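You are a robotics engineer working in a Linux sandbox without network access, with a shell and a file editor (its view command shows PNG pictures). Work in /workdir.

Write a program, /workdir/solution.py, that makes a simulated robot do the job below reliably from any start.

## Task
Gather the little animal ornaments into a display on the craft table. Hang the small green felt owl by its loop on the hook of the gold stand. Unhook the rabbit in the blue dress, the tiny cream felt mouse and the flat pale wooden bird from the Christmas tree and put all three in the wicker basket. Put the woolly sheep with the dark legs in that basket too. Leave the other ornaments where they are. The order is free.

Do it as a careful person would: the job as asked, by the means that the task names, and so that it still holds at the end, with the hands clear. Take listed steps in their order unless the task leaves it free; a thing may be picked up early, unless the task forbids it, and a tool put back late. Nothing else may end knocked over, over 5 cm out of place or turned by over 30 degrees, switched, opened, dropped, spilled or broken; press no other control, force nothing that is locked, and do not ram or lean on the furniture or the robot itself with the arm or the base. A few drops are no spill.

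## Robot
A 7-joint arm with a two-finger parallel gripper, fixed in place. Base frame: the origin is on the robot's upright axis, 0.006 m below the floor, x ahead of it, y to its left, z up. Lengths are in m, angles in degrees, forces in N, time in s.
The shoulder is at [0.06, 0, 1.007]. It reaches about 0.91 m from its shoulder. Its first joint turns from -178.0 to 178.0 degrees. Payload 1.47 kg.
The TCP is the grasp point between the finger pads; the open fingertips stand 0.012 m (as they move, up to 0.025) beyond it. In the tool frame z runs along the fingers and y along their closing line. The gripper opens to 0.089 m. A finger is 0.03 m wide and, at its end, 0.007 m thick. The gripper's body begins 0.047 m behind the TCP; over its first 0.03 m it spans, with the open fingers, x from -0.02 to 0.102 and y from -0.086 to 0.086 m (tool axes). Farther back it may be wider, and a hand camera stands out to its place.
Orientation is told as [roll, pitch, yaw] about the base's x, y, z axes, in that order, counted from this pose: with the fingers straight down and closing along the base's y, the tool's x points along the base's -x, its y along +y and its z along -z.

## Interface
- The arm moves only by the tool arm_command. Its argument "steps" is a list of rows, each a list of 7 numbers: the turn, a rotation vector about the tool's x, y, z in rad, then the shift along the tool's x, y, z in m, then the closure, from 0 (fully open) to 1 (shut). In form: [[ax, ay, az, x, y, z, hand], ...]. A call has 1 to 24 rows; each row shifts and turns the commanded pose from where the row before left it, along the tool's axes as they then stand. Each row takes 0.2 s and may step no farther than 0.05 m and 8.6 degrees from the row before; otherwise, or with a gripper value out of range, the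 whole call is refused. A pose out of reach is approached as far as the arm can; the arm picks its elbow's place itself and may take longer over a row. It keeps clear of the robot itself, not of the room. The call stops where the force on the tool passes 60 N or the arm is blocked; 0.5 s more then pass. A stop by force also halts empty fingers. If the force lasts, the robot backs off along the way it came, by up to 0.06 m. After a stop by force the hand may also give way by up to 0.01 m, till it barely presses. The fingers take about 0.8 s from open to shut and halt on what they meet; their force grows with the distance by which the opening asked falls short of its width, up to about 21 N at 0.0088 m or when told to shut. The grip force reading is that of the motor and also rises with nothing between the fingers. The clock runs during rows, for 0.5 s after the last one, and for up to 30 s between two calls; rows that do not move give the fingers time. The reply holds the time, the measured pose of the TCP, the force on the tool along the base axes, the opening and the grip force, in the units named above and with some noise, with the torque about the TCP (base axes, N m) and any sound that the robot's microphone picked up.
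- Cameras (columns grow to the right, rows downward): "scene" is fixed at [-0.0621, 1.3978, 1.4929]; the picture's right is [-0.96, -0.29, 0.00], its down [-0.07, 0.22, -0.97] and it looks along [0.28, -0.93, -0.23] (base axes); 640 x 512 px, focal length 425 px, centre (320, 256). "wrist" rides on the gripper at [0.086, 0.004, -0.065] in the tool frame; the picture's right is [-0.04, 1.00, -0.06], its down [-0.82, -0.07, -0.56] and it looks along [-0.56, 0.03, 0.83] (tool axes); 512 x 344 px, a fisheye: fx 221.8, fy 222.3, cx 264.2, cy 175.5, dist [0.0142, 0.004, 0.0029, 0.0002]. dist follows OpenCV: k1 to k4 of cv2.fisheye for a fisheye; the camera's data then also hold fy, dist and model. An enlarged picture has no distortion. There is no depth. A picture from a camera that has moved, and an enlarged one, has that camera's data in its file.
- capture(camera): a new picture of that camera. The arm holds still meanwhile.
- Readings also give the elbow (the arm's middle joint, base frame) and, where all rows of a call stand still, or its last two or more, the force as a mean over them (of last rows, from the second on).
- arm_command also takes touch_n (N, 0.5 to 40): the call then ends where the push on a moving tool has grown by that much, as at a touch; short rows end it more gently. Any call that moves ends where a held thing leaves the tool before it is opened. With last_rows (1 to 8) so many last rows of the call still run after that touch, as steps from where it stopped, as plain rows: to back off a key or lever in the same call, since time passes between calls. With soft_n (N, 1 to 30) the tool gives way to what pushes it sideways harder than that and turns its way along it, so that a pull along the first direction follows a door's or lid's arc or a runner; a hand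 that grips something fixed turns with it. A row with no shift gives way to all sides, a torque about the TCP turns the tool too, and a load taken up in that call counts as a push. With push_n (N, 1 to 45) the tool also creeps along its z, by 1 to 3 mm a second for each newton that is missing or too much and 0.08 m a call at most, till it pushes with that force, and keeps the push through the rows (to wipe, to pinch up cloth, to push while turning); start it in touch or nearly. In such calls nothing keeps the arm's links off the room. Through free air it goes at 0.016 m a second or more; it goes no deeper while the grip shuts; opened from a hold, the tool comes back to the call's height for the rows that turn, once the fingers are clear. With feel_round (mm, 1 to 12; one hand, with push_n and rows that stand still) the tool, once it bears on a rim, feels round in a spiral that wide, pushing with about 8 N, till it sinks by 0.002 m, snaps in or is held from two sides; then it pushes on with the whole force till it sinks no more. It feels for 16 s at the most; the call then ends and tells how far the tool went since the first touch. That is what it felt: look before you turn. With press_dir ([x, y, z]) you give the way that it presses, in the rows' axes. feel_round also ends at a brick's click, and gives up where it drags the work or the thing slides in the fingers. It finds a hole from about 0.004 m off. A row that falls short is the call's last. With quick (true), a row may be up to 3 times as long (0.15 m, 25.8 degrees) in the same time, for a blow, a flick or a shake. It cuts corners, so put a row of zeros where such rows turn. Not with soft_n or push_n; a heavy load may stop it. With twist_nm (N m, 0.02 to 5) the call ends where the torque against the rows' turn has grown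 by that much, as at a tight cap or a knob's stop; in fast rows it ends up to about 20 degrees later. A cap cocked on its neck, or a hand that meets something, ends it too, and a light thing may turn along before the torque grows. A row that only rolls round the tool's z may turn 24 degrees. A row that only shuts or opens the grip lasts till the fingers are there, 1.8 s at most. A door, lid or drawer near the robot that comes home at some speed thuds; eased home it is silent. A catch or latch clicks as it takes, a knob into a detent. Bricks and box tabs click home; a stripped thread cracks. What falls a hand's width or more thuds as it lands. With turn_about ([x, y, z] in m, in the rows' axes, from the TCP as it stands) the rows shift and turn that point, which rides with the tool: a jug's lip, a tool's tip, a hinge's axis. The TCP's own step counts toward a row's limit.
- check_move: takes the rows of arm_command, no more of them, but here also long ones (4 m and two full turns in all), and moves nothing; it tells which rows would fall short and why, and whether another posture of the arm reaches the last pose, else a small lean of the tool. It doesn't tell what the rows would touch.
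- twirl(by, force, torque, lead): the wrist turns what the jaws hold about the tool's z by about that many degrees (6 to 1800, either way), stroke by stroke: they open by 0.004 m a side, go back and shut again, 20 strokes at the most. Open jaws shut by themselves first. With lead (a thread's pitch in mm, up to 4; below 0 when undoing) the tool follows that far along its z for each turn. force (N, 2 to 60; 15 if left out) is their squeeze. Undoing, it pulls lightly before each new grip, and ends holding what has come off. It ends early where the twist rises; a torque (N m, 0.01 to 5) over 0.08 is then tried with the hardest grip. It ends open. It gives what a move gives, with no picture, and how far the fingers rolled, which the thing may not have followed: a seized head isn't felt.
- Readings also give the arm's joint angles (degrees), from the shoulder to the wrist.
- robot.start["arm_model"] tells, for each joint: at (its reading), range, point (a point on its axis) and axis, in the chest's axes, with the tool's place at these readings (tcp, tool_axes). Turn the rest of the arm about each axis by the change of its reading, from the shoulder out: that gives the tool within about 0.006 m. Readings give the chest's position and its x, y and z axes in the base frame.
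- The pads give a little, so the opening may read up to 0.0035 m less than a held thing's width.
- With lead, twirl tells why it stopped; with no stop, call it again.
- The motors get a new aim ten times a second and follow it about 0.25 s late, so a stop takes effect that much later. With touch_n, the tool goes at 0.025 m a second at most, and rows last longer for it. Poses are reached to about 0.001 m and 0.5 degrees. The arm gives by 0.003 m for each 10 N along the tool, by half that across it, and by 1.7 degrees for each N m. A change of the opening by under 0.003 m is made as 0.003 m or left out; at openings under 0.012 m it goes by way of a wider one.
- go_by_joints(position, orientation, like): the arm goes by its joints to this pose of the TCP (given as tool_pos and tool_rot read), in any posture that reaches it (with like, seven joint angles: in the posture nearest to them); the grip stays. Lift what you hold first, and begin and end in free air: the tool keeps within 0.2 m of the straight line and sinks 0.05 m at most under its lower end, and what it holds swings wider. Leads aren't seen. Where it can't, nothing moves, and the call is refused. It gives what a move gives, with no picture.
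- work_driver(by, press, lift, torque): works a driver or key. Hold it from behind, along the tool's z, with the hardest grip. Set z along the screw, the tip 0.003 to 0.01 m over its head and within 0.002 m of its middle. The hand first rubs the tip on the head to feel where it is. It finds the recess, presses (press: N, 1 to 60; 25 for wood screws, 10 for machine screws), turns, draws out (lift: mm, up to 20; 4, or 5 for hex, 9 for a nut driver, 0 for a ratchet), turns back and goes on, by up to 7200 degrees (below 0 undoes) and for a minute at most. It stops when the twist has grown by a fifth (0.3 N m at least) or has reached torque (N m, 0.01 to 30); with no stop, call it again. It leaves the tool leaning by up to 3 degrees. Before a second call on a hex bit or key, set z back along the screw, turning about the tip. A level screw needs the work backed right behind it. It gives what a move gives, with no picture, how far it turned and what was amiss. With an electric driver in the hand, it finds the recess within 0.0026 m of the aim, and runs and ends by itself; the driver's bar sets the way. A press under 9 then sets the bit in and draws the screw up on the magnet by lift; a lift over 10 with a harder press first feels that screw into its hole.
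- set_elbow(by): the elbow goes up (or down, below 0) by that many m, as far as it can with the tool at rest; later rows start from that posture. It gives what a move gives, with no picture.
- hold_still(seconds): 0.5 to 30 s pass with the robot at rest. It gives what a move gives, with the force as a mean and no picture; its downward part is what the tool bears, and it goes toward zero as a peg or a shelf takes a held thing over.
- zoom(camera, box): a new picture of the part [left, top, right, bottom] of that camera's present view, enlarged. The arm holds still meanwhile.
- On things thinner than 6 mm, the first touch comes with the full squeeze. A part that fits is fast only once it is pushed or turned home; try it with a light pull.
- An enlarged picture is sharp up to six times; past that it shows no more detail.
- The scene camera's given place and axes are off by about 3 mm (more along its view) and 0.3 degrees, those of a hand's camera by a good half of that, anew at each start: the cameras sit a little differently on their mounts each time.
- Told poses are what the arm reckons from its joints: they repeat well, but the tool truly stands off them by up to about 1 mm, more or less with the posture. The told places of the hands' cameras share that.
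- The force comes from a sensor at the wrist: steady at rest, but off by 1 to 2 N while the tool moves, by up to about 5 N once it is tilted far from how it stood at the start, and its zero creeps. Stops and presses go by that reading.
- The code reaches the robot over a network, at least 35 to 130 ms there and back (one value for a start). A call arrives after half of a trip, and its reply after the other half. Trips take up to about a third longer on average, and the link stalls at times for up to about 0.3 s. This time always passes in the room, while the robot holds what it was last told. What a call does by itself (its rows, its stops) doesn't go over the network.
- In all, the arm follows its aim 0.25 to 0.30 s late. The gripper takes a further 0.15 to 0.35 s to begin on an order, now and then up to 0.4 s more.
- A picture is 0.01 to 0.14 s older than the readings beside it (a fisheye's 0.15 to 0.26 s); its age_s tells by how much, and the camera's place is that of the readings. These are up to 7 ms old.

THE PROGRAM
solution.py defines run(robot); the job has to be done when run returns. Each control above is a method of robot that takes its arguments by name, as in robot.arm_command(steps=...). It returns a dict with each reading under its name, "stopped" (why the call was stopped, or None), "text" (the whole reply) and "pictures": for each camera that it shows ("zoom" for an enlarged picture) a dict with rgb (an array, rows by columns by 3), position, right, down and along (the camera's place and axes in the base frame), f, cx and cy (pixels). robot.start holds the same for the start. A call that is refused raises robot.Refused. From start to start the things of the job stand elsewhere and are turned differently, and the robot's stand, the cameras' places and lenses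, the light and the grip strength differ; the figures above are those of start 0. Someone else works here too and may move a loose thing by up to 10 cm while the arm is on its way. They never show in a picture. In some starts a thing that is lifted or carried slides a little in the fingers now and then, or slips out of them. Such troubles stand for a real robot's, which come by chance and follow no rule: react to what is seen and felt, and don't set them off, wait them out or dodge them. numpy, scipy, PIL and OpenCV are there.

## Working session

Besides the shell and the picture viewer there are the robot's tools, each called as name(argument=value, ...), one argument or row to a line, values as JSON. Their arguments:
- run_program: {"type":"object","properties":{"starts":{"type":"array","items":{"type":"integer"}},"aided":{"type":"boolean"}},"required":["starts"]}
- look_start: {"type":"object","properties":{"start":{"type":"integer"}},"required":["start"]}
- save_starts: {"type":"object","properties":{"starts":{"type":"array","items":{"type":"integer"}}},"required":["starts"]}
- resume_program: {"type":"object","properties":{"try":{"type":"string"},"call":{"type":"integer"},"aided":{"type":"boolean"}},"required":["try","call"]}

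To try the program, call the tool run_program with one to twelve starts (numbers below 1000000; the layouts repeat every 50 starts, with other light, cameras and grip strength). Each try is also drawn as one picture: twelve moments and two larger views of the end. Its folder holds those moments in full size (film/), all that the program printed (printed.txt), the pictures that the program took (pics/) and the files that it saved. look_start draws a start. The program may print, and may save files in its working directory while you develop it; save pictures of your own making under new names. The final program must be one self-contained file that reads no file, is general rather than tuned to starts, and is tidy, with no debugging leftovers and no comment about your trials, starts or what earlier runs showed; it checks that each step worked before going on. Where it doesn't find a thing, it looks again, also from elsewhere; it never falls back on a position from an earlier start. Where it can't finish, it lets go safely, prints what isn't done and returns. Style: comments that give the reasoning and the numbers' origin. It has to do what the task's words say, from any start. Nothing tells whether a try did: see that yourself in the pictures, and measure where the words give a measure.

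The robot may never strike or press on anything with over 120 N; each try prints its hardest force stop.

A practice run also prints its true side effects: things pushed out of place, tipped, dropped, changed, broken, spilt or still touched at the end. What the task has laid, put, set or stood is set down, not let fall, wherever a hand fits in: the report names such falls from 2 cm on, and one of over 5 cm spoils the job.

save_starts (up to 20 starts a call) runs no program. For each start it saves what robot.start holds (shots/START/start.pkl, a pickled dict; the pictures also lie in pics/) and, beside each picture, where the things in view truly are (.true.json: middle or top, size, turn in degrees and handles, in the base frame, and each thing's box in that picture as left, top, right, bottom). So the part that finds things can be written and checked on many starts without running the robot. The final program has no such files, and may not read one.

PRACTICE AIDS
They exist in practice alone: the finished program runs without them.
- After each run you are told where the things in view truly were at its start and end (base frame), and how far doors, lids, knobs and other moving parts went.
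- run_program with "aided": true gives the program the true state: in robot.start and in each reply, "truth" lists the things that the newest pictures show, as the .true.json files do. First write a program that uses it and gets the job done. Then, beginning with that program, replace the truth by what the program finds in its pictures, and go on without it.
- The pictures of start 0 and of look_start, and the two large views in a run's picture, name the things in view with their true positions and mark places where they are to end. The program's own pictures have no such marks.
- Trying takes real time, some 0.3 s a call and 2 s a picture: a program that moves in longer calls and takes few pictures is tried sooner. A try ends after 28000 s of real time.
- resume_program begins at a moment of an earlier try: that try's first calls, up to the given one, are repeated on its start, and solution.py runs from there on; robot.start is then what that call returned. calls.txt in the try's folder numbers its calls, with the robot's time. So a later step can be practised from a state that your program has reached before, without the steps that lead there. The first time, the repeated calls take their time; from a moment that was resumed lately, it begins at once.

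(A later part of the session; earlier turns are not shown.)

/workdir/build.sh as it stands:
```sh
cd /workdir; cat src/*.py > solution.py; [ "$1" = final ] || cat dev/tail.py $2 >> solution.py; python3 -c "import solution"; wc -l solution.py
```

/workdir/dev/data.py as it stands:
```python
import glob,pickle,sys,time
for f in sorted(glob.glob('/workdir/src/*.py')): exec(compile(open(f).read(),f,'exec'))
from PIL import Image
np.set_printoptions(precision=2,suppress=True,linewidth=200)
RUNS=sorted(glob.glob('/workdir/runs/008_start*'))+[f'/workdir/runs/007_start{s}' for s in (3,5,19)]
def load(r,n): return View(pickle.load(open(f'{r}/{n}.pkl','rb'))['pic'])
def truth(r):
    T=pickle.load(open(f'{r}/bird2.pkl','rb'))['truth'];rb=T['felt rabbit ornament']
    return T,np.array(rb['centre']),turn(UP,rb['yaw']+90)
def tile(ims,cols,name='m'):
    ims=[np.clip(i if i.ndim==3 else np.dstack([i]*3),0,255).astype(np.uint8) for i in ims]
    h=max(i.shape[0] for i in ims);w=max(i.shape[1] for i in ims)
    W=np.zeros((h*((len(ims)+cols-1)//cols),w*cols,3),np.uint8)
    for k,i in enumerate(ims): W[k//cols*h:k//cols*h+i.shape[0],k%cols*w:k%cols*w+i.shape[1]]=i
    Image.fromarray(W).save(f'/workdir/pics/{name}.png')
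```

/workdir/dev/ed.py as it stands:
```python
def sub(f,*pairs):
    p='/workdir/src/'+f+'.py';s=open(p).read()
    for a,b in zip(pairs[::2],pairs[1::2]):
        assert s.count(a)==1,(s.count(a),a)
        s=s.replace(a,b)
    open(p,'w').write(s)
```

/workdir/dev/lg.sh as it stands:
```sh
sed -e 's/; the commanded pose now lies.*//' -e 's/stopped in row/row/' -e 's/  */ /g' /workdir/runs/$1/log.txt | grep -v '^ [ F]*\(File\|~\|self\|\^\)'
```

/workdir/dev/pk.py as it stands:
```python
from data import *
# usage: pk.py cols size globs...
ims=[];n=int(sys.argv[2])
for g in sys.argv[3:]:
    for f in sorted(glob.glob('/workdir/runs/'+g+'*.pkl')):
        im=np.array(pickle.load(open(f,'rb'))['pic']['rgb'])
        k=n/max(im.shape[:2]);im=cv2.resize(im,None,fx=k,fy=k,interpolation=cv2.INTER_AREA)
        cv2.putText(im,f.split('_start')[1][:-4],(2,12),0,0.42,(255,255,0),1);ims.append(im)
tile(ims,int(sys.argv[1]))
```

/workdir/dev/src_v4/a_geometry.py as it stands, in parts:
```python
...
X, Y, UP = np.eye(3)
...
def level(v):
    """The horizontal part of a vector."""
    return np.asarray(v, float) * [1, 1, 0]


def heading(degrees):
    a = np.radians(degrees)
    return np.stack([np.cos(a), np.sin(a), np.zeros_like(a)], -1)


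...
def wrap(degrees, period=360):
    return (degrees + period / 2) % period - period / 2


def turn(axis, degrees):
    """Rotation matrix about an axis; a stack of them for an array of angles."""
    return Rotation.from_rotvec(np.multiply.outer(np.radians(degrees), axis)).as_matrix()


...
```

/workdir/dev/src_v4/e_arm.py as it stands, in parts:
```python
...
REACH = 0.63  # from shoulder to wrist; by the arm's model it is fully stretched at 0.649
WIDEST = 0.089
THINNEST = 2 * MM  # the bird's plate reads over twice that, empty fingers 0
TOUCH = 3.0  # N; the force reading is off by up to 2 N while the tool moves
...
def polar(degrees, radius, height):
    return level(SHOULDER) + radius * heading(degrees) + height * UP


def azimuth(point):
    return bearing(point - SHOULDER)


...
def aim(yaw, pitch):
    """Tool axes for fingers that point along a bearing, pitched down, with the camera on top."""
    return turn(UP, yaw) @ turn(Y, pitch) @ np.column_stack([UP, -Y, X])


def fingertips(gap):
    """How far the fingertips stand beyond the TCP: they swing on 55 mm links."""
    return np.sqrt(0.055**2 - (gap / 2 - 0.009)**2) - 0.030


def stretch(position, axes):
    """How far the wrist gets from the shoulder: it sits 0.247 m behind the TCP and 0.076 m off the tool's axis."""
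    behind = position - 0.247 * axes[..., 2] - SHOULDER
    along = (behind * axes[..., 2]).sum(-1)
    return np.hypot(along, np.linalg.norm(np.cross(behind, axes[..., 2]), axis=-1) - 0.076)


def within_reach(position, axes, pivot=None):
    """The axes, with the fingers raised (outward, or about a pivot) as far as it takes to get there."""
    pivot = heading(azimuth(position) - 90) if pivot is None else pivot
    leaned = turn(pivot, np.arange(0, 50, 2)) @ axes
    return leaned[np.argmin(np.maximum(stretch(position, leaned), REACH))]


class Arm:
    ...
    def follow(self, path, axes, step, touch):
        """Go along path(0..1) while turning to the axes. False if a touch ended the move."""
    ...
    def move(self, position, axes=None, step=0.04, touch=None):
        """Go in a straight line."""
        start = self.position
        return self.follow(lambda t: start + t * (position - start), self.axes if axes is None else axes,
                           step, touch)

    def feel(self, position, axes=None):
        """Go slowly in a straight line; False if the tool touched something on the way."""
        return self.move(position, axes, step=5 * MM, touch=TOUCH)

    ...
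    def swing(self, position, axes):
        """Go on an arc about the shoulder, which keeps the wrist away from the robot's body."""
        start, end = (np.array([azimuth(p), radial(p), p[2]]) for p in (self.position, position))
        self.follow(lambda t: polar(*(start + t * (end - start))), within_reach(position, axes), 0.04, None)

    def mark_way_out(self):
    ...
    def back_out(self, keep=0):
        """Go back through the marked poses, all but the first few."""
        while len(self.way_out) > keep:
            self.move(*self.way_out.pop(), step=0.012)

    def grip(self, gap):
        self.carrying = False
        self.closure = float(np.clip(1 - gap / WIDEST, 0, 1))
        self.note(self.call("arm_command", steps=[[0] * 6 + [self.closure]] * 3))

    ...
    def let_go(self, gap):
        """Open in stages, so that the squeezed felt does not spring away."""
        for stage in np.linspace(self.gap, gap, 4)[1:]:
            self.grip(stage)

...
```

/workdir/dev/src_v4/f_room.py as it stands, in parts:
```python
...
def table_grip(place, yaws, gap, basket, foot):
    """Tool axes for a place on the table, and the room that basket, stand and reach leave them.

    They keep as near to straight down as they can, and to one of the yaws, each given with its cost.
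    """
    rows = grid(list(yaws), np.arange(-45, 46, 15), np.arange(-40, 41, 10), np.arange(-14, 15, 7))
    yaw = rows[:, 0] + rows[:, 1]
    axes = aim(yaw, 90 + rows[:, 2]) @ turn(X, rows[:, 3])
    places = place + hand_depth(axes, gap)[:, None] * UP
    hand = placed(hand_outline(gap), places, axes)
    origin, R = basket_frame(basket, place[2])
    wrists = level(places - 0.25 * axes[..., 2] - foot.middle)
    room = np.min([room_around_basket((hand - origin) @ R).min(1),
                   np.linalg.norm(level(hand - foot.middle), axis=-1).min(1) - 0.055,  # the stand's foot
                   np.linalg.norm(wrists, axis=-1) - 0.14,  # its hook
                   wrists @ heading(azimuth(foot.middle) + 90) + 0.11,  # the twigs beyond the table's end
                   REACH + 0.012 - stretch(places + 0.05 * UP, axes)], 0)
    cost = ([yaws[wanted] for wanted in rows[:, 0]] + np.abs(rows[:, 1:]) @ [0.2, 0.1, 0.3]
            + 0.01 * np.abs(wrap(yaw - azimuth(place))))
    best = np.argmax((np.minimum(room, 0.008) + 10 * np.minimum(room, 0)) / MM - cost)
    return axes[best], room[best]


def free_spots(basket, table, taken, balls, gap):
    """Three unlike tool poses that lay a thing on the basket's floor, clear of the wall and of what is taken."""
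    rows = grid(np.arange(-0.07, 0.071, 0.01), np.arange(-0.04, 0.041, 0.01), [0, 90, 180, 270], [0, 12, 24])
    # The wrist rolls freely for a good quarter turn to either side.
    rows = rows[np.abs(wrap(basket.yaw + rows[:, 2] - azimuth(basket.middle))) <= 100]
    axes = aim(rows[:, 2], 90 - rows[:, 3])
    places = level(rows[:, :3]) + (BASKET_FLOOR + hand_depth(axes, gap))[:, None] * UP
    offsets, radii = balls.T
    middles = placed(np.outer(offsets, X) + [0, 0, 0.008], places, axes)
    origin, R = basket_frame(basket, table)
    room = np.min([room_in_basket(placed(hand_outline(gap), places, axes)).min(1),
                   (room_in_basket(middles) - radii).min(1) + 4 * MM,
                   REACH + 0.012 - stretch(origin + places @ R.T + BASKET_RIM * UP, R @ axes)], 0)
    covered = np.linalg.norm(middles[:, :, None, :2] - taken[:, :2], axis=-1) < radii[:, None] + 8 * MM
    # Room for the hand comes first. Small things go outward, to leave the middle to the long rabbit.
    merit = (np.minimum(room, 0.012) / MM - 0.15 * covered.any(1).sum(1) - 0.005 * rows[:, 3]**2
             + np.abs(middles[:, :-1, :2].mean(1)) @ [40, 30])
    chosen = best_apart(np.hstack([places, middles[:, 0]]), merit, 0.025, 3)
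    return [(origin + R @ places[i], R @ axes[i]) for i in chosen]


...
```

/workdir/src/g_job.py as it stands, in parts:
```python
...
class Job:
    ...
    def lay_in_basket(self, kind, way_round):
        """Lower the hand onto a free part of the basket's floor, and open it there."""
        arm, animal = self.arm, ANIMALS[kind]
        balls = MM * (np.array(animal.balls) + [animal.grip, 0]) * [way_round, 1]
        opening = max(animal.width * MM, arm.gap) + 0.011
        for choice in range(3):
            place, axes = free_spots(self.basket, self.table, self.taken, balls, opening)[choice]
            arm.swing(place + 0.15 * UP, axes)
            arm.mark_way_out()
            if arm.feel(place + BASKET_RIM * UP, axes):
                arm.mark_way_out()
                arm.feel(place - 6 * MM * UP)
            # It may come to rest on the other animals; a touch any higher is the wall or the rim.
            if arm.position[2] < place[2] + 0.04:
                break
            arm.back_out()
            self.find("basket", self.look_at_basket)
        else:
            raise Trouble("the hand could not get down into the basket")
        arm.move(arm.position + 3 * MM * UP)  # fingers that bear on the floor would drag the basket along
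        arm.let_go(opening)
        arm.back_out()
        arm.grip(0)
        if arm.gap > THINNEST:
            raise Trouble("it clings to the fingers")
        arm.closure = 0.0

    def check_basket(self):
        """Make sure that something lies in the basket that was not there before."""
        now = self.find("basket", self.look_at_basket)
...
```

```bash
cd /workdir && sh dev/lg.sh 035_start215 | tail -32 | cut -c1-260; echo; sh dev/lg.sh 035_start214 | tail -62 | cut -c1-260
```

```text
19 look_at_basket:1070 t30 [0.105 0.465 1.005] [ 69 -8 2 126 39 60 -32] [ 0. 0.1 -0.1] 0.0888 0.0
 FIT Lying basket/1 likeness=0.63 middle=[0.149 0.502 0.829] yaw=48.71 origin=[0.149 0.502 0.829]
 FIT Lying basket/1 likeness=0.61 middle=[0.149 0.5 0.829] yaw=222.62 origin=[0.149 0.5 0.829]
 FIT Lying sheep/4 likeness=0.69 middle=[0.36 0.218 0.762] yaw=317.16 origin=[0.373 0.202 0.762]
 FIT Lying sheep/4 likeness=0.5 middle=[0.417 0.336 0.766] yaw=215.26 origin=[0.399 0.327 0.766]
21 look_at_animal:1051 t35 [0.264 0.239 0.892] [ 41 -40 14 170 7 32 12] [-0.2 -0.4 0.1] 0.0888 0.0
23 look_at_animal:1051 t36 [0.327 0.149 0.892] [ 30 -42 -3 171 1 33 -8] [-0.2 -0.1 -0.2] 0.0888 0.0
 FIT Lying sheep/2 likeness=0.74 middle=[0.362 0.221 0.764] yaw=317.72 origin=[0.375 0.206 0.764]
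 FIT Lying sheep/2 likeness=0.49 middle=[0.417 0.333 0.764] yaw=216.48 origin=[0.4 0.324 0.764]
 FIT Lying fit:sheep/2 likeness=0.74 middle=[0.361 0.221 0.765] yaw=316.7 origin=[0.374 0.206 0.765]
 FIT Lying fit:owl/2 likeness=0.7 middle=[0.366 0.221 0.763] yaw=220.13 origin=[0.347 0.205 0.763]
 FIT Loop lying_loop knot=[0.373 0.206 0.765] seen=[0.428 0.786]
 FIT Loop lying_loop knot=[0.348 0.225 0.764] seen=[0.121 0.2 ]
25 pick_up:1135 t41 [0.361 0.221 0.885] [ 13 -12 23 144 7 49 74] [-0.1 -0.2 -0.2] 0.0779 0.1
 FIT Lying fit:sheep/1 likeness=0.69 middle=[0.362 0.222 0.765] yaw=316.09 origin=[0.374 0.206 0.765]
27 pick_up:1141 t44 [0.361 0.221 0.817] [ 12 -3 25 148 2 35 78] [ 0.1 -0.1 0.1] 0.0779 0.1
28 pick_up:1143 t48 [0.362 0.222 0.767] [ 12 7 23 149 -6 25 84] [-0.5 0.1 1.3] 0.0779 0.1 row 13: TOUCH
29 pick_up:1147 t48 [0.361 0.221 0.777] [ 12 5 24 149 -4 27 83] [-0.3 -0.1 -0.1] 0.0779 0.0
30 take:760 t50 [0.361 0.221 0.78 ] [ 12 4 24 149 -4 27 82] [-0.8 -1.8 4.6] 0.0323 21.5
31 take:761 t51 [0.361 0.221 0.78 ] [ 12 4 24 149 -4 27 82] [-1.8 -1.2 5.1] 0.03 24.1
32 pick_up:1150 t52 [0.361 0.221 0.815] [ 12 -2 24 148 2 34 78] [-0.2 -0.1 0. ] 0.03 24.3
33 pick_up:1150 t54 [0.361 0.221 0.885] [ 13 -12 23 143 7 49 74] [ 0. 0. -0.3] 0.03 23.9
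34 lay_in_basket:1160 t59 [0.271 0.415 0.915] [-56 -35 98 112 49 84 175] [ 0.1 -0.3 0. ] 0.03 24.5 out of reach, approached as far as the arm can: row 15 (row 15: the arm would meet the robot's body; short by 0.017 m and 8.0 degrees)
PRINT The sheep: the arm fell short of a pose.
35 to_table:992 t60 [0.271 0.415 0.915] [-56 -35 98 112 48 84 175] [ 0.2 -0.1 0.1] 0.03 24.0 out of reach, approached as far as the arm can: row 1 (row 1: the arm would meet the robot's body; short by 0.016 m and 8.0 degrees)
PRINT On the way back: the arm fell short of a pose.
36 to_table:992 t60 [0.271 0.415 0.915] [-56 -35 98 112 48 84 175] [0.2 0. 0. ] 0.03 24.4 out of reach, approached as far as the arm can: row 1 (row 1: the arm would meet the robot's body; short by 0.016 m and 8.0 degrees)
PRINT On the way back: the arm fell short of a pose.
37 to_table:992 t61 [0.271 0.415 0.915] [-56 -35 98 112 48 84 175] [ 0.2 -0.1 0. ] 0.03 24.3 out of reach, approached as far as the arm can: row 1 (row 1: the arm would meet the robot's body; short by 0.016 m and 8.0 degrees)
PRINT On the way back: the arm fell short of a pose.
PRINT Stopped: the arm could not get back over the table.
PRINT Not done: the sheep, the mouse, the bird, the rabbit, the owl.

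210 lay_in_basket:1162 t354 [0.537 0.314 0.887] [ 21 22 9 104 10 51 -79] [-0.2 -0.6 0.6] 0.0112 27.7
211 lay_in_basket:1164 t358 [0.537 0.314 0.829] [ 23 26 7 107 12 44 -81] [-0.4 -0.1 0.8] 0.0112 28.1 row 14: TOUCH
212 lay_in_basket:1168 t360 [0.538 0.314 0.888] [ 23 21 8 104 11 51 -79] [-0.4 -0.4 0.3] 0.0112 27.5
213 lay_in_basket:1168 t361 [0.537 0.314 0.937] [ 22 18 8 100 10 58 -78] [-0.1 -0.4 0.2] 0.0112 28.5
214 look_at_basket:1070 t364 [0.489 0.303 1.014] [ 18 2 5 113 37 61 -30] [ 0.4 -0.6 0.1] 0.0112 28.1
 FIT Lying basket/1 likeness=0.61 middle=[0.542 0.298 0.84 ] yaw=100.91 origin=[0.542 0.298 0.84 ]
 FIT Lying basket/1 likeness=0.61 middle=[0.542 0.296 0.84 ] yaw=100.45 origin=[0.542 0.296 0.84 ]
PRINT The rabbit: the hand could not get down into the basket.
216 to_table:992 t366 [0.464 0.111 1.221] [ 13 -4 2 79 0 105 1] [ 0.1 -0.6 -0.2] 0.0112 28.5
217 straighten:777 t367 [0.464 0.112 1.221] [ 13 -4 2 79 0 105 1] [-0.2 -0.7 0.2] 0.0112 27.9
218 set_down:1192 t369 [0.465 0.11 1.22 ] [ 15 -30 0 115 0 65 0] [-0.3 -0.6 0.3] 0.0112 28.1
220 set_down:1195 t371 [ 0.491 -0.011 0.923] [ 24 -5 -25 130 -3 55 -88] [-0.4 -0.5 0. ] 0.0112 27.6
221 set_down:1197 t377 [ 0.491 -0.011 0.805] [ 22 9 -24 137 6 35 -95] [-0.2 -0.2 0.3] 0.0112 27.7
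222 set_down:1197 t379 [ 0.491 -0.011 0.777] [ 21 14 -22 137 10 30 -97] [-0.3 -0.5 0.8] 0.0112 27.9 row 8: TOUCH
223 set_down:1198 t381 [ 0.491 -0.011 0.777] [ 21 14 -22 137 10 30 -97] [ 0. -0.2 0.1] 0.0276 0.1
224 set_down:1198 t382 [ 0.491 -0.011 0.777] [ 21 14 -22 137 10 30 -97] [-0.2 -0.3 0.1] 0.0435 0.0
225 set_down:1198 t384 [ 0.491 -0.011 0.777] [ 21 14 -22 137 10 30 -97] [-0.1 -0.5 0.2] 0.0597 0.0
226 to_table:987 t387 [ 0.49 -0.011 0.923] [ 22 -5 -23 130 -2 55 -88] [-0.3 -0.3 0.5] 0.0597 0.0
227 to_table:992 t390 [0.466 0.111 1.22 ] [ 22 -3 -7 78 0 105 0] [ 0.2 -0.2 0.5] 0.0597 0.1
228 straighten:777 t391 [0.467 0.112 1.221] [ 22 -3 -7 78 0 106 0] [-0.1 -0.1 0.5] 0.0597 0.0
229 to_table:992 t392 [0.465 0.11 1.22 ] [ 22 -4 -7 79 0 105 1] [-0.2 -0.7 0.2] 0.0597 0.0
230 straighten:777 t393 [0.465 0.11 1.22 ] [ 22 -4 -7 79 -1 105 1] [-0.2 -0.3 0.5] 0.0597 0.1
231 survey_table:1024 t395 [0.361 0.361 1.25 ] [ 36 -19 10 101 5 69 -4] [-0.5 -0.3 0.9] 0.0597 0.0
233 survey_table:1024 t397 [0.329 0.226 1.149] [ 34 -48 4 137 5 60 -5] [-0.5 -0.5 0.3] 0.0597 0.1
235 survey_table:1024 t399 [0.484 0.2 1.25 ] [ 25 -19 0 101 0 68 0] [-0.4 -0.4 0.6] 0.0597 0.1
237 survey_table:1024 t401 [0.397 0.092 1.15 ] [ 19 -48 -2 137 -3 61 3] [-0.4 -0.8 0.3] 0.0597 0.1
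 FIT Lying basket/4 likeness=0.58 middle=[0.539 0.295 0.84 ] yaw=462.26 origin=[0.539 0.295 0.84 ]
 FIT Lying basket/4 likeness=0.56 middle=[0.539 0.299 0.84 ] yaw=97.52 origin=[0.539 0.299 0.84 ]
 FIT Lying foot/4 likeness=0.82 middle=[ 0.781 -0.021 0.777] yaw=331.96 origin=[ 0.781 -0.021 0.777]
 FIT Lying foot/4 likeness=0.74 middle=[ 0.783 -0.034 0.769] yaw=390.71 origin=[ 0.783 -0.034 0.769]
239 look_at_basket:1070 t407 [0.487 0.304 1.015] [ 39 1 -15 114 37 60 -30] [ 0.3 -0.2 1.2] 0.0597 0.2
 FIT Lying basket/1 likeness=0.66 middle=[0.541 0.296 0.84 ] yaw=283.17 origin=[0.541 0.296 0.84 ]
 FIT Lying basket/1 likeness=0.44 middle=[0.567 0.286 0.84 ] yaw=258.17 origin=[0.567 0.286 0.84 ]
 FIT Lying rabbit/4 likeness=0.8 middle=[ 0.493 -0.05 0.776] yaw=92.28 origin=[0.49 0.021 0.776]
 FIT Lying rabbit/4 likeness=0.69 middle=[0.573 0.027 0.773] yaw=268.16 origin=[ 0.571 -0.043 0.773]
241 look_at_animal:1051 t413 [0.44 0.028 0.902] [ 13 -23 -8 157 -14 29 22] [-0.3 -0.2 0.2] 0.0883 0.0
243 look_at_animal:1051 t414 [ 0.426 -0.08 0.901] [ 7 -26 -22 158 -15 29 4] [-0.1 -0.2 0.7] 0.0883 0.0
 FIT Lying rabbit/2 likeness=0.81 middle=[ 0.493 -0.053 0.774] yaw=90.63 origin=[0.492 0.017 0.774]
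 FIT Lying rabbit/2 likeness=0.62 middle=[0.575 0.022 0.761] yaw=271.14 origin=[ 0.577 -0.048 0.761]
 FIT Lying fit:owl/2 likeness=0.51 middle=[ 0.491 -0.06 0.794] yaw=445.69 origin=[ 0.493 -0.035 0.794]
 FIT Lying fit:rabbit/2 likeness=0.81 middle=[ 0.493 -0.053 0.774] yaw=91.03 origin=[0.491 0.017 0.774]
 FIT Loop lying_loop knot=[0.487 0.018 0.767] seen=[0.503 0.426]
 FIT Loop lying_loop knot=[ 0.494 -0.138 0.781] seen=[0.471 0.346]
245 pick_up:1135 t418 [ 0.493 -0.013 0.895] [ 2 -2 -4 131 0 50 88] [-0.1 -0.7 0.6] 0.0576 0.0
 FIT Lying fit:rabbit/1 likeness=0.84 middle=[ 0.49 -0.053 0.774] yaw=92.1 origin=[0.487 0.017 0.774]
247 pick_up:1141 t422 [ 0.491 -0.015 0.825] [ 2 6 -4 136 1 38 86] [-0.4 -0.5 0.2] 0.0576 0.0
248 pick_up:1143 t425 [ 0.493 -0.014 0.774] [ 2 14 -3 137 2 30 86] [-0.6 -0.3 0.8] 0.0576 0.1 row 13: TOUCH
249 pick_up:1147 t426 [ 0.493 -0.014 0.778] [ 2 13 -3 137 2 30 86] [ 0. -0.4 0.5] 0.0576 0.1
250 take:760 t428 [ 0.493 -0.013 0.778] [ 2 13 -4 137 1 30 86] [ 0. -0.7 0.5] 0.0141 27.7
251 take:761 t429 [ 0.493 -0.013 0.778] [ 2 13 -4 137 1 30 86] [ 0. -0.8 0.5] 0.012 27.4
252 pick_up:1150 t430 [ 0.491 -0.016 0.825] [ 2 6 -4 136 1 38 86] [ 0.1 -0.4 0.1] 0.0116 28.4
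253 pick_up:1150 t432 [ 0.493 -0.013 0.895] [ 2 -2 -4 131 0 50 87] [-0.7 -0.8 0.4] 0.0123 27.4
254 lay_in_basket:1160 t437 [0.548 0.166 0.921] [ 79 87 -111 104 82 110 175] [-0.4 -0.5 0.1] 0.0112 28.3 out of reach, approached as far as the arm can: row 15 (row 15: joint 7 at its end (1 is at the shoulder); short by 0.011 m and 7.0 degrees)
PRINT The rabbit: the arm fell short of a pose.
255 to_table:992 t438 [0.548 0.165 0.923] [ 75 97 -119 104 90 120 175] [ 0. -0.1 0.1] 0.0112 28.1 out of reach, approached as far as the arm can: row 1 (row 1: joint 7 at its end (1 is at the shoulder); short by 0.015 m and 7.0 degrees)
PRINT On the way back: the arm fell short of a pose.
256 to_table:992 t440 [0.547 0.166 0.923] [ 74 98 -120 104 91 121 175] [ 0. -0.2 0.1] 0.0112 27.7 out of reach, approached as far as the arm can: row 1 (row 1: joint 7 at its end (1 is at the shoulder); short by 0.017 m and 8.0 degrees)
PRINT On the way back: the arm fell short of a pose.
257 to_table:992 t440 [0.548 0.167 0.923] [ 74 98 -120 104 91 121 176] [0. 0. 0.2] 0.0112 28.0 out of reach, approached as far as the arm can: row 1 (row 1: joint 7 at its end (1 is at the shoulder); short by 0.017 m and 8.0 degrees)
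PRINT On the way back: the arm fell short of a pose.
PRINT Stopped: the arm could not get back over the table.
PRINT Not done: the rabbit, the owl.
```

View /workdir/runs/035_start215/film.png

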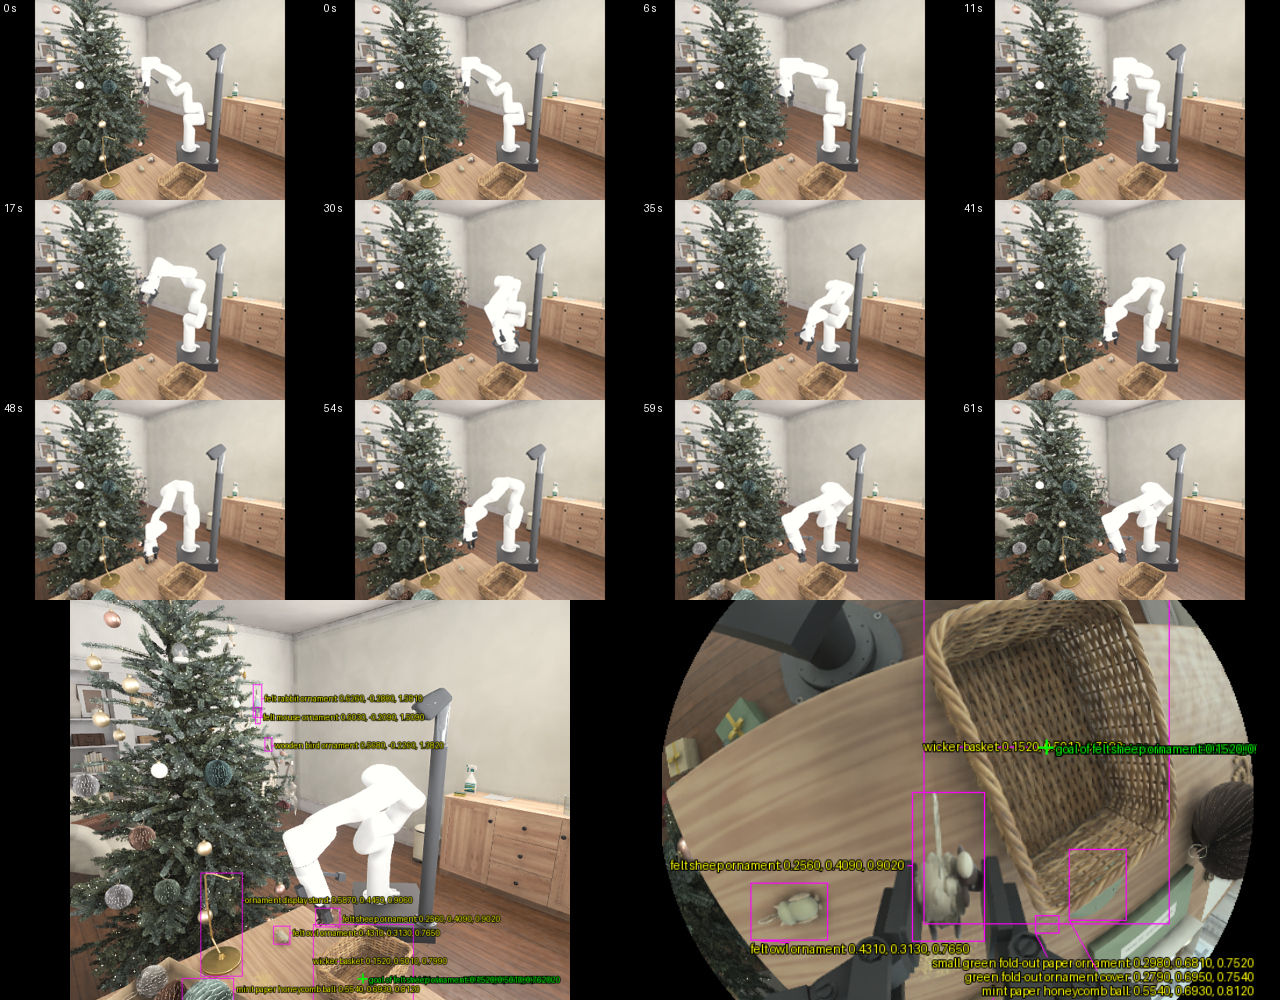

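```bash
cd /workdir && sh dev/lg.sh 035_start214 | grep -B3 -A1 "lay_in_basket\|look_at_basket\|taken" | grep -v "^--" | head -150 | tail -75 | head -48| cut -c1-200; grep -c leant runs/035*/log.txt; cd dev; python3 pk.py 3 420 '035_start214/*look_at_basket'
```

```text
97 lay_in_basket:1160 t150 [0.544 0.265 0.939] [ 29 4 1 125 -15 29 30] [-0.2 -0.3 0.4] 0.012 27.5
98 lay_in_basket:1162 t153 [0.542 0.264 0.888] [ 29 9 0 128 -20 21 35] [-0.1 -0.2 0. ] 0.012 27.7
99 lay_in_basket:1164 t158 [0.543 0.265 0.789] [ 32 23 -6 128 -34 7 49] [ 0.1 -0.1 0.2] 0.0116 27.8 row 22: TOUCH
100 lay_in_basket:1172 t159 [0.544 0.264 0.792] [ 32 22 -6 128 -34 8 48] [-0.2 -0.6 -0.2] 0.0116 0.4
101 lay_in_basket:1173 t161 [0.544 0.264 0.792] [ 32 22 -6 128 -34 8 48] [-0.2 -0.3 -0.1] 0.0181 2.6
102 lay_in_basket:1173 t163 [0.544 0.264 0.792] [ 32 22 -6 128 -34 8 48] [-0.1 -0.4 -0.2] 0.0228 0.1
103 lay_in_basket:1173 t164 [0.544 0.264 0.792] [ 32 22 -6 128 -34 8 48] [-0.1 -0.4 0.2] 0.0289 0.1
104 lay_in_basket:1174 t167 [0.542 0.263 0.888] [ 26 9 3 128 -21 21 36] [ 0.1 -0.1 0. ] 0.0289 0.1
105 lay_in_basket:1174 t169 [0.544 0.265 0.939] [ 25 4 5 125 -16 28 30] [-0.1 -0.1 -0.1] 0.0289 0.0
106 lay_in_basket:1175 t171 [0.544 0.265 0.939] [ 25 4 5 125 -16 28 30] [-0.1 -0.3 -0.4] 0.0 22.6
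107 look_at_basket:1070 t172 [0.485 0.303 1.014] [ 20 1 4 115 37 60 -30] [ 0. 0.1 -0.3] 0.0887 0.1
 FIT Lying basket/1 likeness=0.66 middle=[0.538 0.296 0.84 ] yaw=463.17 origin=[0.538 0.296 0.84 ]
 FIT Lying basket/1 likeness=0.43 middle=[0.536 0.296 0.84 ] yaw=252.39 origin=[0.536 0.296 0.84 ]
PRINT taken 61 91 25
 FIT Hanging bird/4 kind=bird knot=[ 0.267 -0.452 1.381] plate_yaw=169.06 loop_yaw=135.8 body=0.81 loop=0.55
141 pass_gate:978 t230 [ 0.413 -0.059 1.501] [ 26 -48 -12 107 -42 45 27] [-0.3 -0.6 -0.2] 0.0047 26.0
142 to_table:992 t233 [0.466 0.111 1.22 ] [ 39 -4 -22 79 -2 105 1] [ 0.3 0.3 -0.6] 0.0047 26.6
143 straighten:777 t235 [0.465 0.111 1.22 ] [ 26 -4 -10 79 -1 105 1] [ 0.1 -0.5 0.2] 0.0047 26.1
144 look_at_basket:1070 t237 [0.486 0.304 1.015] [ 31 1 -7 114 38 60 -30] [-0.3 -0.7 0.7] 0.0047 26.2
 FIT Lying basket/1 likeness=0.64 middle=[0.541 0.293 0.84 ] yaw=282.33 origin=[0.541 0.293 0.84 ]
 FIT Lying basket/1 likeness=0.46 middle=[0.541 0.292 0.84 ] yaw=257.37 origin=[0.541 0.292 0.84 ]
146 lay_in_basket:1160 t240 [0.553 0.235 0.935] [ 31 16 -6 101 2 63 -78] [-0.3 -0.5 0.5] 0.0047 26.4
147 lay_in_basket:1162 t243 [0.553 0.234 0.884] [ 30 19 -5 106 2 54 -78] [ 0.3 -0.2 0.9] 0.0047 26.1
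148 lay_in_basket:1164 t248 [0.554 0.235 0.795] [ 31 28 -6 110 4 42 -80] [-0.1 -0.7 1.2] 0.0047 26.3 row 21: TOUCH
149 lay_in_basket:1172 t248 [0.553 0.234 0.797] [ 31 27 -6 110 4 43 -80] [ 0.4 -0.6 0.8] 0.0047 26.2
150 lay_in_basket:1173 t250 [0.553 0.234 0.797] [ 31 27 -6 110 4 43 -80] [ 0.4 -0.5 1. ] 0.0101 0.0
151 lay_in_basket:1173 t252 [0.553 0.234 0.797] [ 31 27 -6 110 4 43 -80] [ 0.3 -0.5 1. ] 0.016 0.0
152 lay_in_basket:1173 t253 [0.553 0.234 0.797] [ 31 27 -6 110 4 43 -80] [ 0.2 -0.5 1. ] 0.0207 0.1
153 lay_in_basket:1174 t256 [0.553 0.234 0.885] [ 31 19 -6 106 3 55 -79] [-0.4 -0.3 0.6] 0.0207 0.0
154 lay_in_basket:1174 t257 [0.553 0.235 0.934] [ 31 16 -6 102 2 62 -78] [ 0.1 -0.3 0.6] 0.0207 0.2
155 lay_in_basket:1175 t259 [0.553 0.235 0.934] [ 31 16 -6 102 2 62 -78] [0.2 0. 0.6] 0.0 22.8
156 look_at_basket:1070 t262 [0.489 0.302 1.014] [ 29 2 -5 114 37 60 -30] [ 0.1 -0.6 0.8] 0.0883 0.1
 FIT Lying basket/1 likeness=0.64 middle=[0.541 0.296 0.84 ] yaw=463.29 origin=[0.541 0.296 0.84 ]
 FIT Lying basket/1 likeness=0.39 middle=[0.518 0.328 0.84 ] yaw=6.24 origin=[0.518 0.328 0.84 ]
PRINT taken 91 117 30
 FIT Hanging rabbit/4 kind=rabbit knot=[ 0.257 -0.537 1.631] plate_yaw=158.83 loop_yaw=-8.49 body=0.71 loop=0.64
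190 pass_gate:978 t312 [ 0.414 -0.062 1.501] [ 24 -48 -12 107 -40 44 26] [-0.3 -0.9 0.6] 0.0112 27.9
191 to_table:992 t315 [0.466 0.11 1.219] [ 38 -4 -21 78 -2 105 1] [ 0.4 -0.5 0. ] 0.0112 27.5
192 straighten:777 t316 [0.467 0.11 1.218] [ 17 -4 -2 79 0 105 0] [-0.1 -0.4 -0.1] 0.0112 28.1
193 look_at_basket:1070 t318 [0.487 0.305 1.015] [ 22 2 2 114 37 60 -30] [ 0. -0.7 0.3] 0.0112 27.7
 FIT Lying basket/1 likeness=0.63 middle=[0.541 0.291 0.84 ] yaw=103.14 origin=[0.541 0.291 0.84 ]
 FIT Lying basket/1 likeness=0.38 middle=[0.533 0.26 0.84 ] yaw=7.31 origin=[0.533 0.26 0.84 ]
195 lay_in_basket:1160 t322 [0.541 0.292 0.934] [ 27 20 5 97 -2 64 -71] [-0.3 -0.5 0.5] 0.0112 28.1
196 lay_in_basket:1162 t324 [0.541 0.292 0.884] [ 27 22 5 102 -2 56 -70] [-0.1 -0.6 0.5] 0.0112 28.2
197 lay_in_basket:1164 t328 [0.542 0.292 0.833] [ 26 27 5 104 -3 49 -70] [-0.2 -0.1 0.2] 0.0112 28.2 row 13: TOUCH
198 lay_in_basket:1168 t329 [0.541 0.292 0.885] [ 26 22 6 102 -3 56 -70] [-0.1 -0.4 0.2] 0.0112 27.6
199 lay_in_basket:1168 t331 [0.541 0.291 0.934] [ 26 20 6 97 -2 64 -71] [-0.4 -0.6 0.1] 0.0112 27.9
200 look_at_basket:1070 t334 [0.489 0.3 1.014] [ 19 1 4 114 37 60 -30] [-0.1 -0.4 0.4] 0.0112 27.8
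runs/035_start102/log.txt:0
runs/035_start116/log.txt:0
runs/035_start200/log.txt:0
runs/035_start201/log.txt:0
runs/035_start204/log.txt:0
runs/035_start206/log.txt:0
runs/035_start209/log.txt:0
runs/035_start213/log.txt:0
runs/035_start214/log.txt:0
runs/035_start215/log.txt:0
runs/035_start220/log.txt:0
runs/035_start221/log.txt:0
```

View /workdir/pics/m.png

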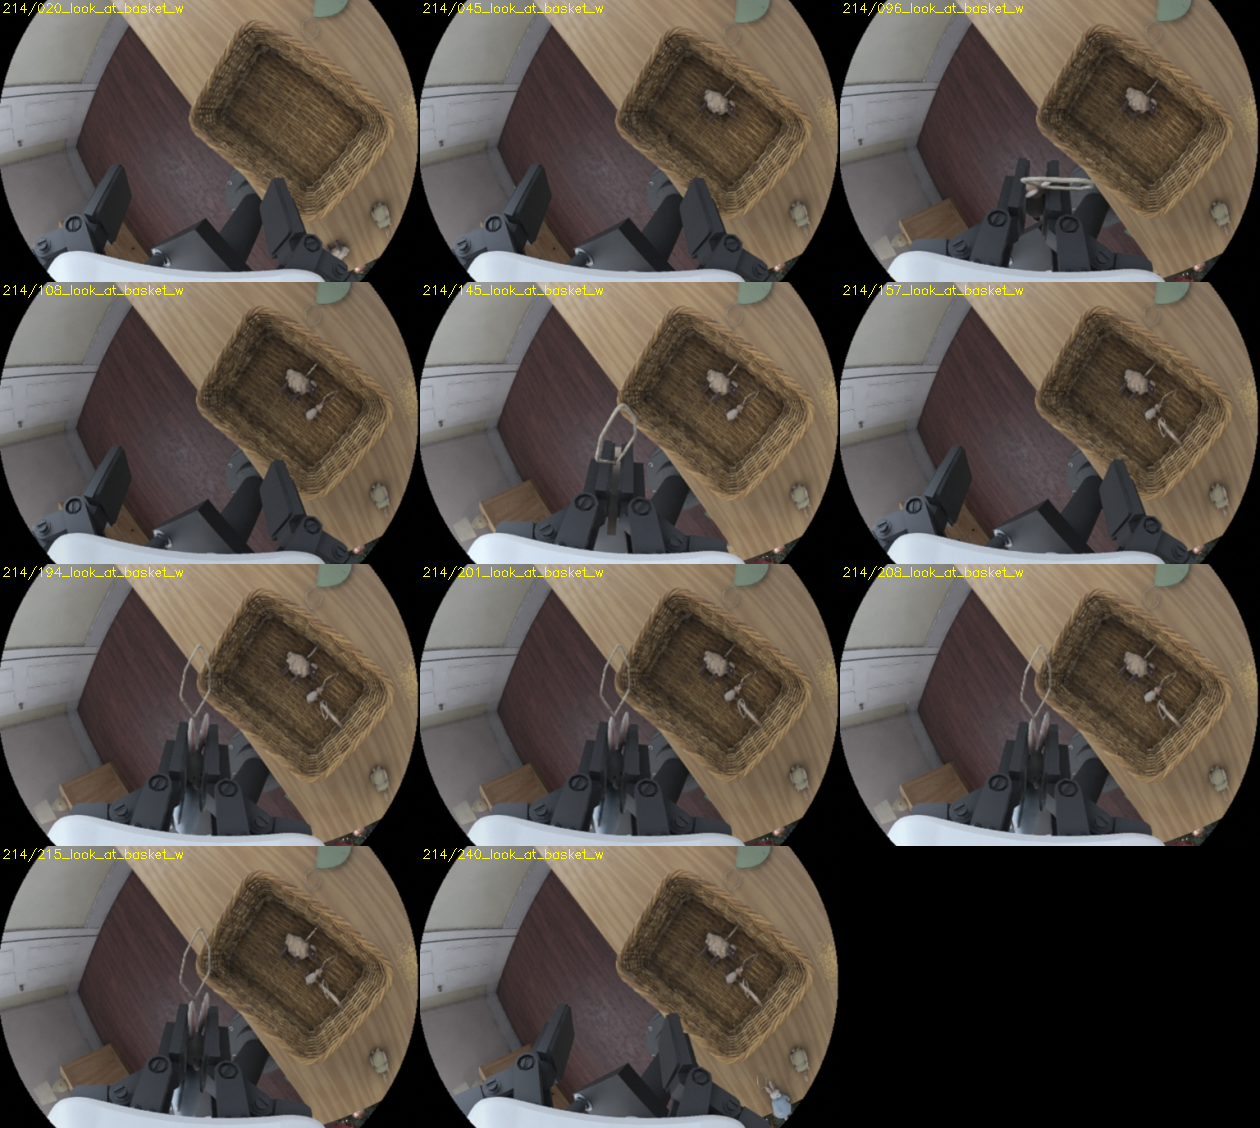

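```bash
cd /workdir/dev && python3 - <<'E'
from ed import *
sub('e_arm','''def fingertips(gap):''','''def roll(position, axes):
    """How far the wrist is rolled from the middle of its range, where the fingers close across the arm's plane."""
    across = heading(azimuth(position) - 90) @ axes
    return np.degrees(np.arctan2(across[..., 0], across[..., 1]))


def fingertips(gap):''',
'''WIDEST = 0.089
''','''ROLL = 150  # degrees to either side; the last joint ends at 175, and a drifting elbow uses up some
WIDEST = 0.089
''',
'''        self.follow(lambda t: polar(*(start + t * (end - start))), within_reach(position, axes), 0.04, None)
''','''        rolled = roll(position, axes) - roll(self.position, self.axes)
        if abs(rolled) > 100:
            # Go in halves: the shortest turn might lead through the end of the wrist's range.
            half = (end - start) / 2
            self.swing(polar(*(start + half)), turn(UP, half[0]) @ self.axes @ turn(UP, rolled / 2))
            self.swing(position, axes)
        else:
            self.follow(lambda t: polar(*(start + t * (end - start))), within_reach(position, axes), 0.04, None)
''')
sub('f_room','''                   REACH + 0.012 - stretch(places + 0.05 * UP, axes)], 0)
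    cost = ([yaws[wanted] for wanted in rows[:, 0]] + np.abs(rows[:, 1:]) @ [0.2, 0.1, 0.3]
            + 0.01 * np.abs(wrap(yaw - azimuth(place))))
''','''                   REACH + 0.012 - stretch(places + 0.05 * UP, axes)], 0)
    rolled = np.abs(roll(place, axes))
    cost = ([yaws[wanted] for wanted in rows[:, 0]] + np.abs(rows[:, 1:]) @ [0.2, 0.1, 0.3]
            + np.where(rolled < ROLL, 0.01 * rolled, np.inf))
''','''    yaw = rows[:, 0] + rows[:, 1]
    axes = aim(yaw, 90 + rows[:, 2]) @ turn(X, rows[:, 3])
''','''    axes = aim(rows[:, 0] + rows[:, 1], 90 + rows[:, 2]) @ turn(X, rows[:, 3])
''',
'''    # The wrist rolls freely for a good quarter turn to either side.
    rows = rows[np.abs(wrap(basket.yaw + rows[:, 2] - azimuth(basket.middle))) <= 100]
''','''    rows = rows[np.abs(wrap(basket.yaw + rows[:, 2] - azimuth(basket.middle))) < ROLL]
''','merit, 0.025, 3)','merit, 0.04, 3)')
sub('g_job','''        arm.let_go(opening)
        arm.back_out()
        arm.grip(0)
''','''        arm.let_go(opening)
        if kind == "bird":
            # Left on edge it would stand 6 cm tall, in the way of what comes next. A finger lays it over.
            inward = arm.axes[:, 1] * np.copysign(1, level(self.basket.middle - place) @ arm.axes[:, 1])
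            arm.move(arm.position + 0.032 * UP, step=0.012)
            arm.feel(arm.position + 0.03 * inward + 0.008 * UP)
        arm.back_out()
        arm.grip(0)
''')
E
cd .. && sh build.sh; cat dev/x10.py
```

```text
1517 solution.py

def _run(robot):
    job = Job(robot); job.get_bearings(); job.survey_table(); arm = job.arm
    rnd = np.random.default_rng(int(abs(robot.start['tool_pos'][0]) * 1e4))
    for kind in 'owl', 'sheep':
        try:
            job.find('basket', job.look_at_basket)
            job.pick_up(kind)
            origin, R = basket_frame(job.basket, job.table)
            e = unit(level(arm.position - origin)) @ turn(UP, -20 if kind == 'sheep' else 5)
            end = min((origin + t * e for t in np.arange(0, 0.3, 0.002)), key=lambda p: abs(beside_basket(p, job.basket)[0]))
            e = beside_basket(end, job.basket)[1]
            spot = end + 0.095 * e
            yaw = azimuth(spot) + wrap(bearing(e) + 90 + rnd.uniform(-40, 40) - azimuth(spot), 180)
            axes, _ = table_grip(spot, {yaw: 0}, 0.06, job.basket, job.foot)
            arm.swing(spot + 0.15 * UP, axes); arm.feel(spot); arm.let_go(0.06); arm.move(spot + 0.15 * UP)
            arm.grip(0)
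            end += rnd.uniform(0.018, 0.03) * e
            axes, _ = table_grip(end, {bearing(e): 0, bearing(e) + 180: 0}, 0, job.basket, job.foot)
            low = (hand_depth(axes, 0) + 0.006) * UP
            arm.swing(spot + 0.05 * e + 0.12 * UP, axes); arm.feel(spot + 0.05 * e + low, axes)
            arm.feel(end + low)
            arm.move(arm.position + 0.04 * e + 0.02 * UP, step=0.01); arm.move(arm.position + 0.12 * UP)
            arm.closure = 0.0
        except Trouble as e:
            print('trouble ' + str(e)); job.recover()
        job.survey_table()
        print('---', kind)
        print(f'{kind} {job.attempt(kind)}'); job.recover()
    job.recover()
```

```bash
cd /workdir/dev && python3 - <<'E'
from ed import *
sub('f_room','''    rows = rows[np.abs(wrap(basket.yaw + rows[:, 2] - azimuth(basket.middle))) < ROLL]
''','''    rolled = np.abs(wrap(basket.yaw + rows[:, 2] - azimuth(basket.middle)))
''','''             + np.abs(middles[:, :-1, :2].mean(1)) @ [40, 30])
''','''             + np.abs(middles[:, :-1, :2].mean(1)) @ [40, 30] - np.where(rolled < ROLL, 0.004 * rolled, np.inf))
''')
E
cd .. && sh build.sh
```

```text
1517 solution.py
```

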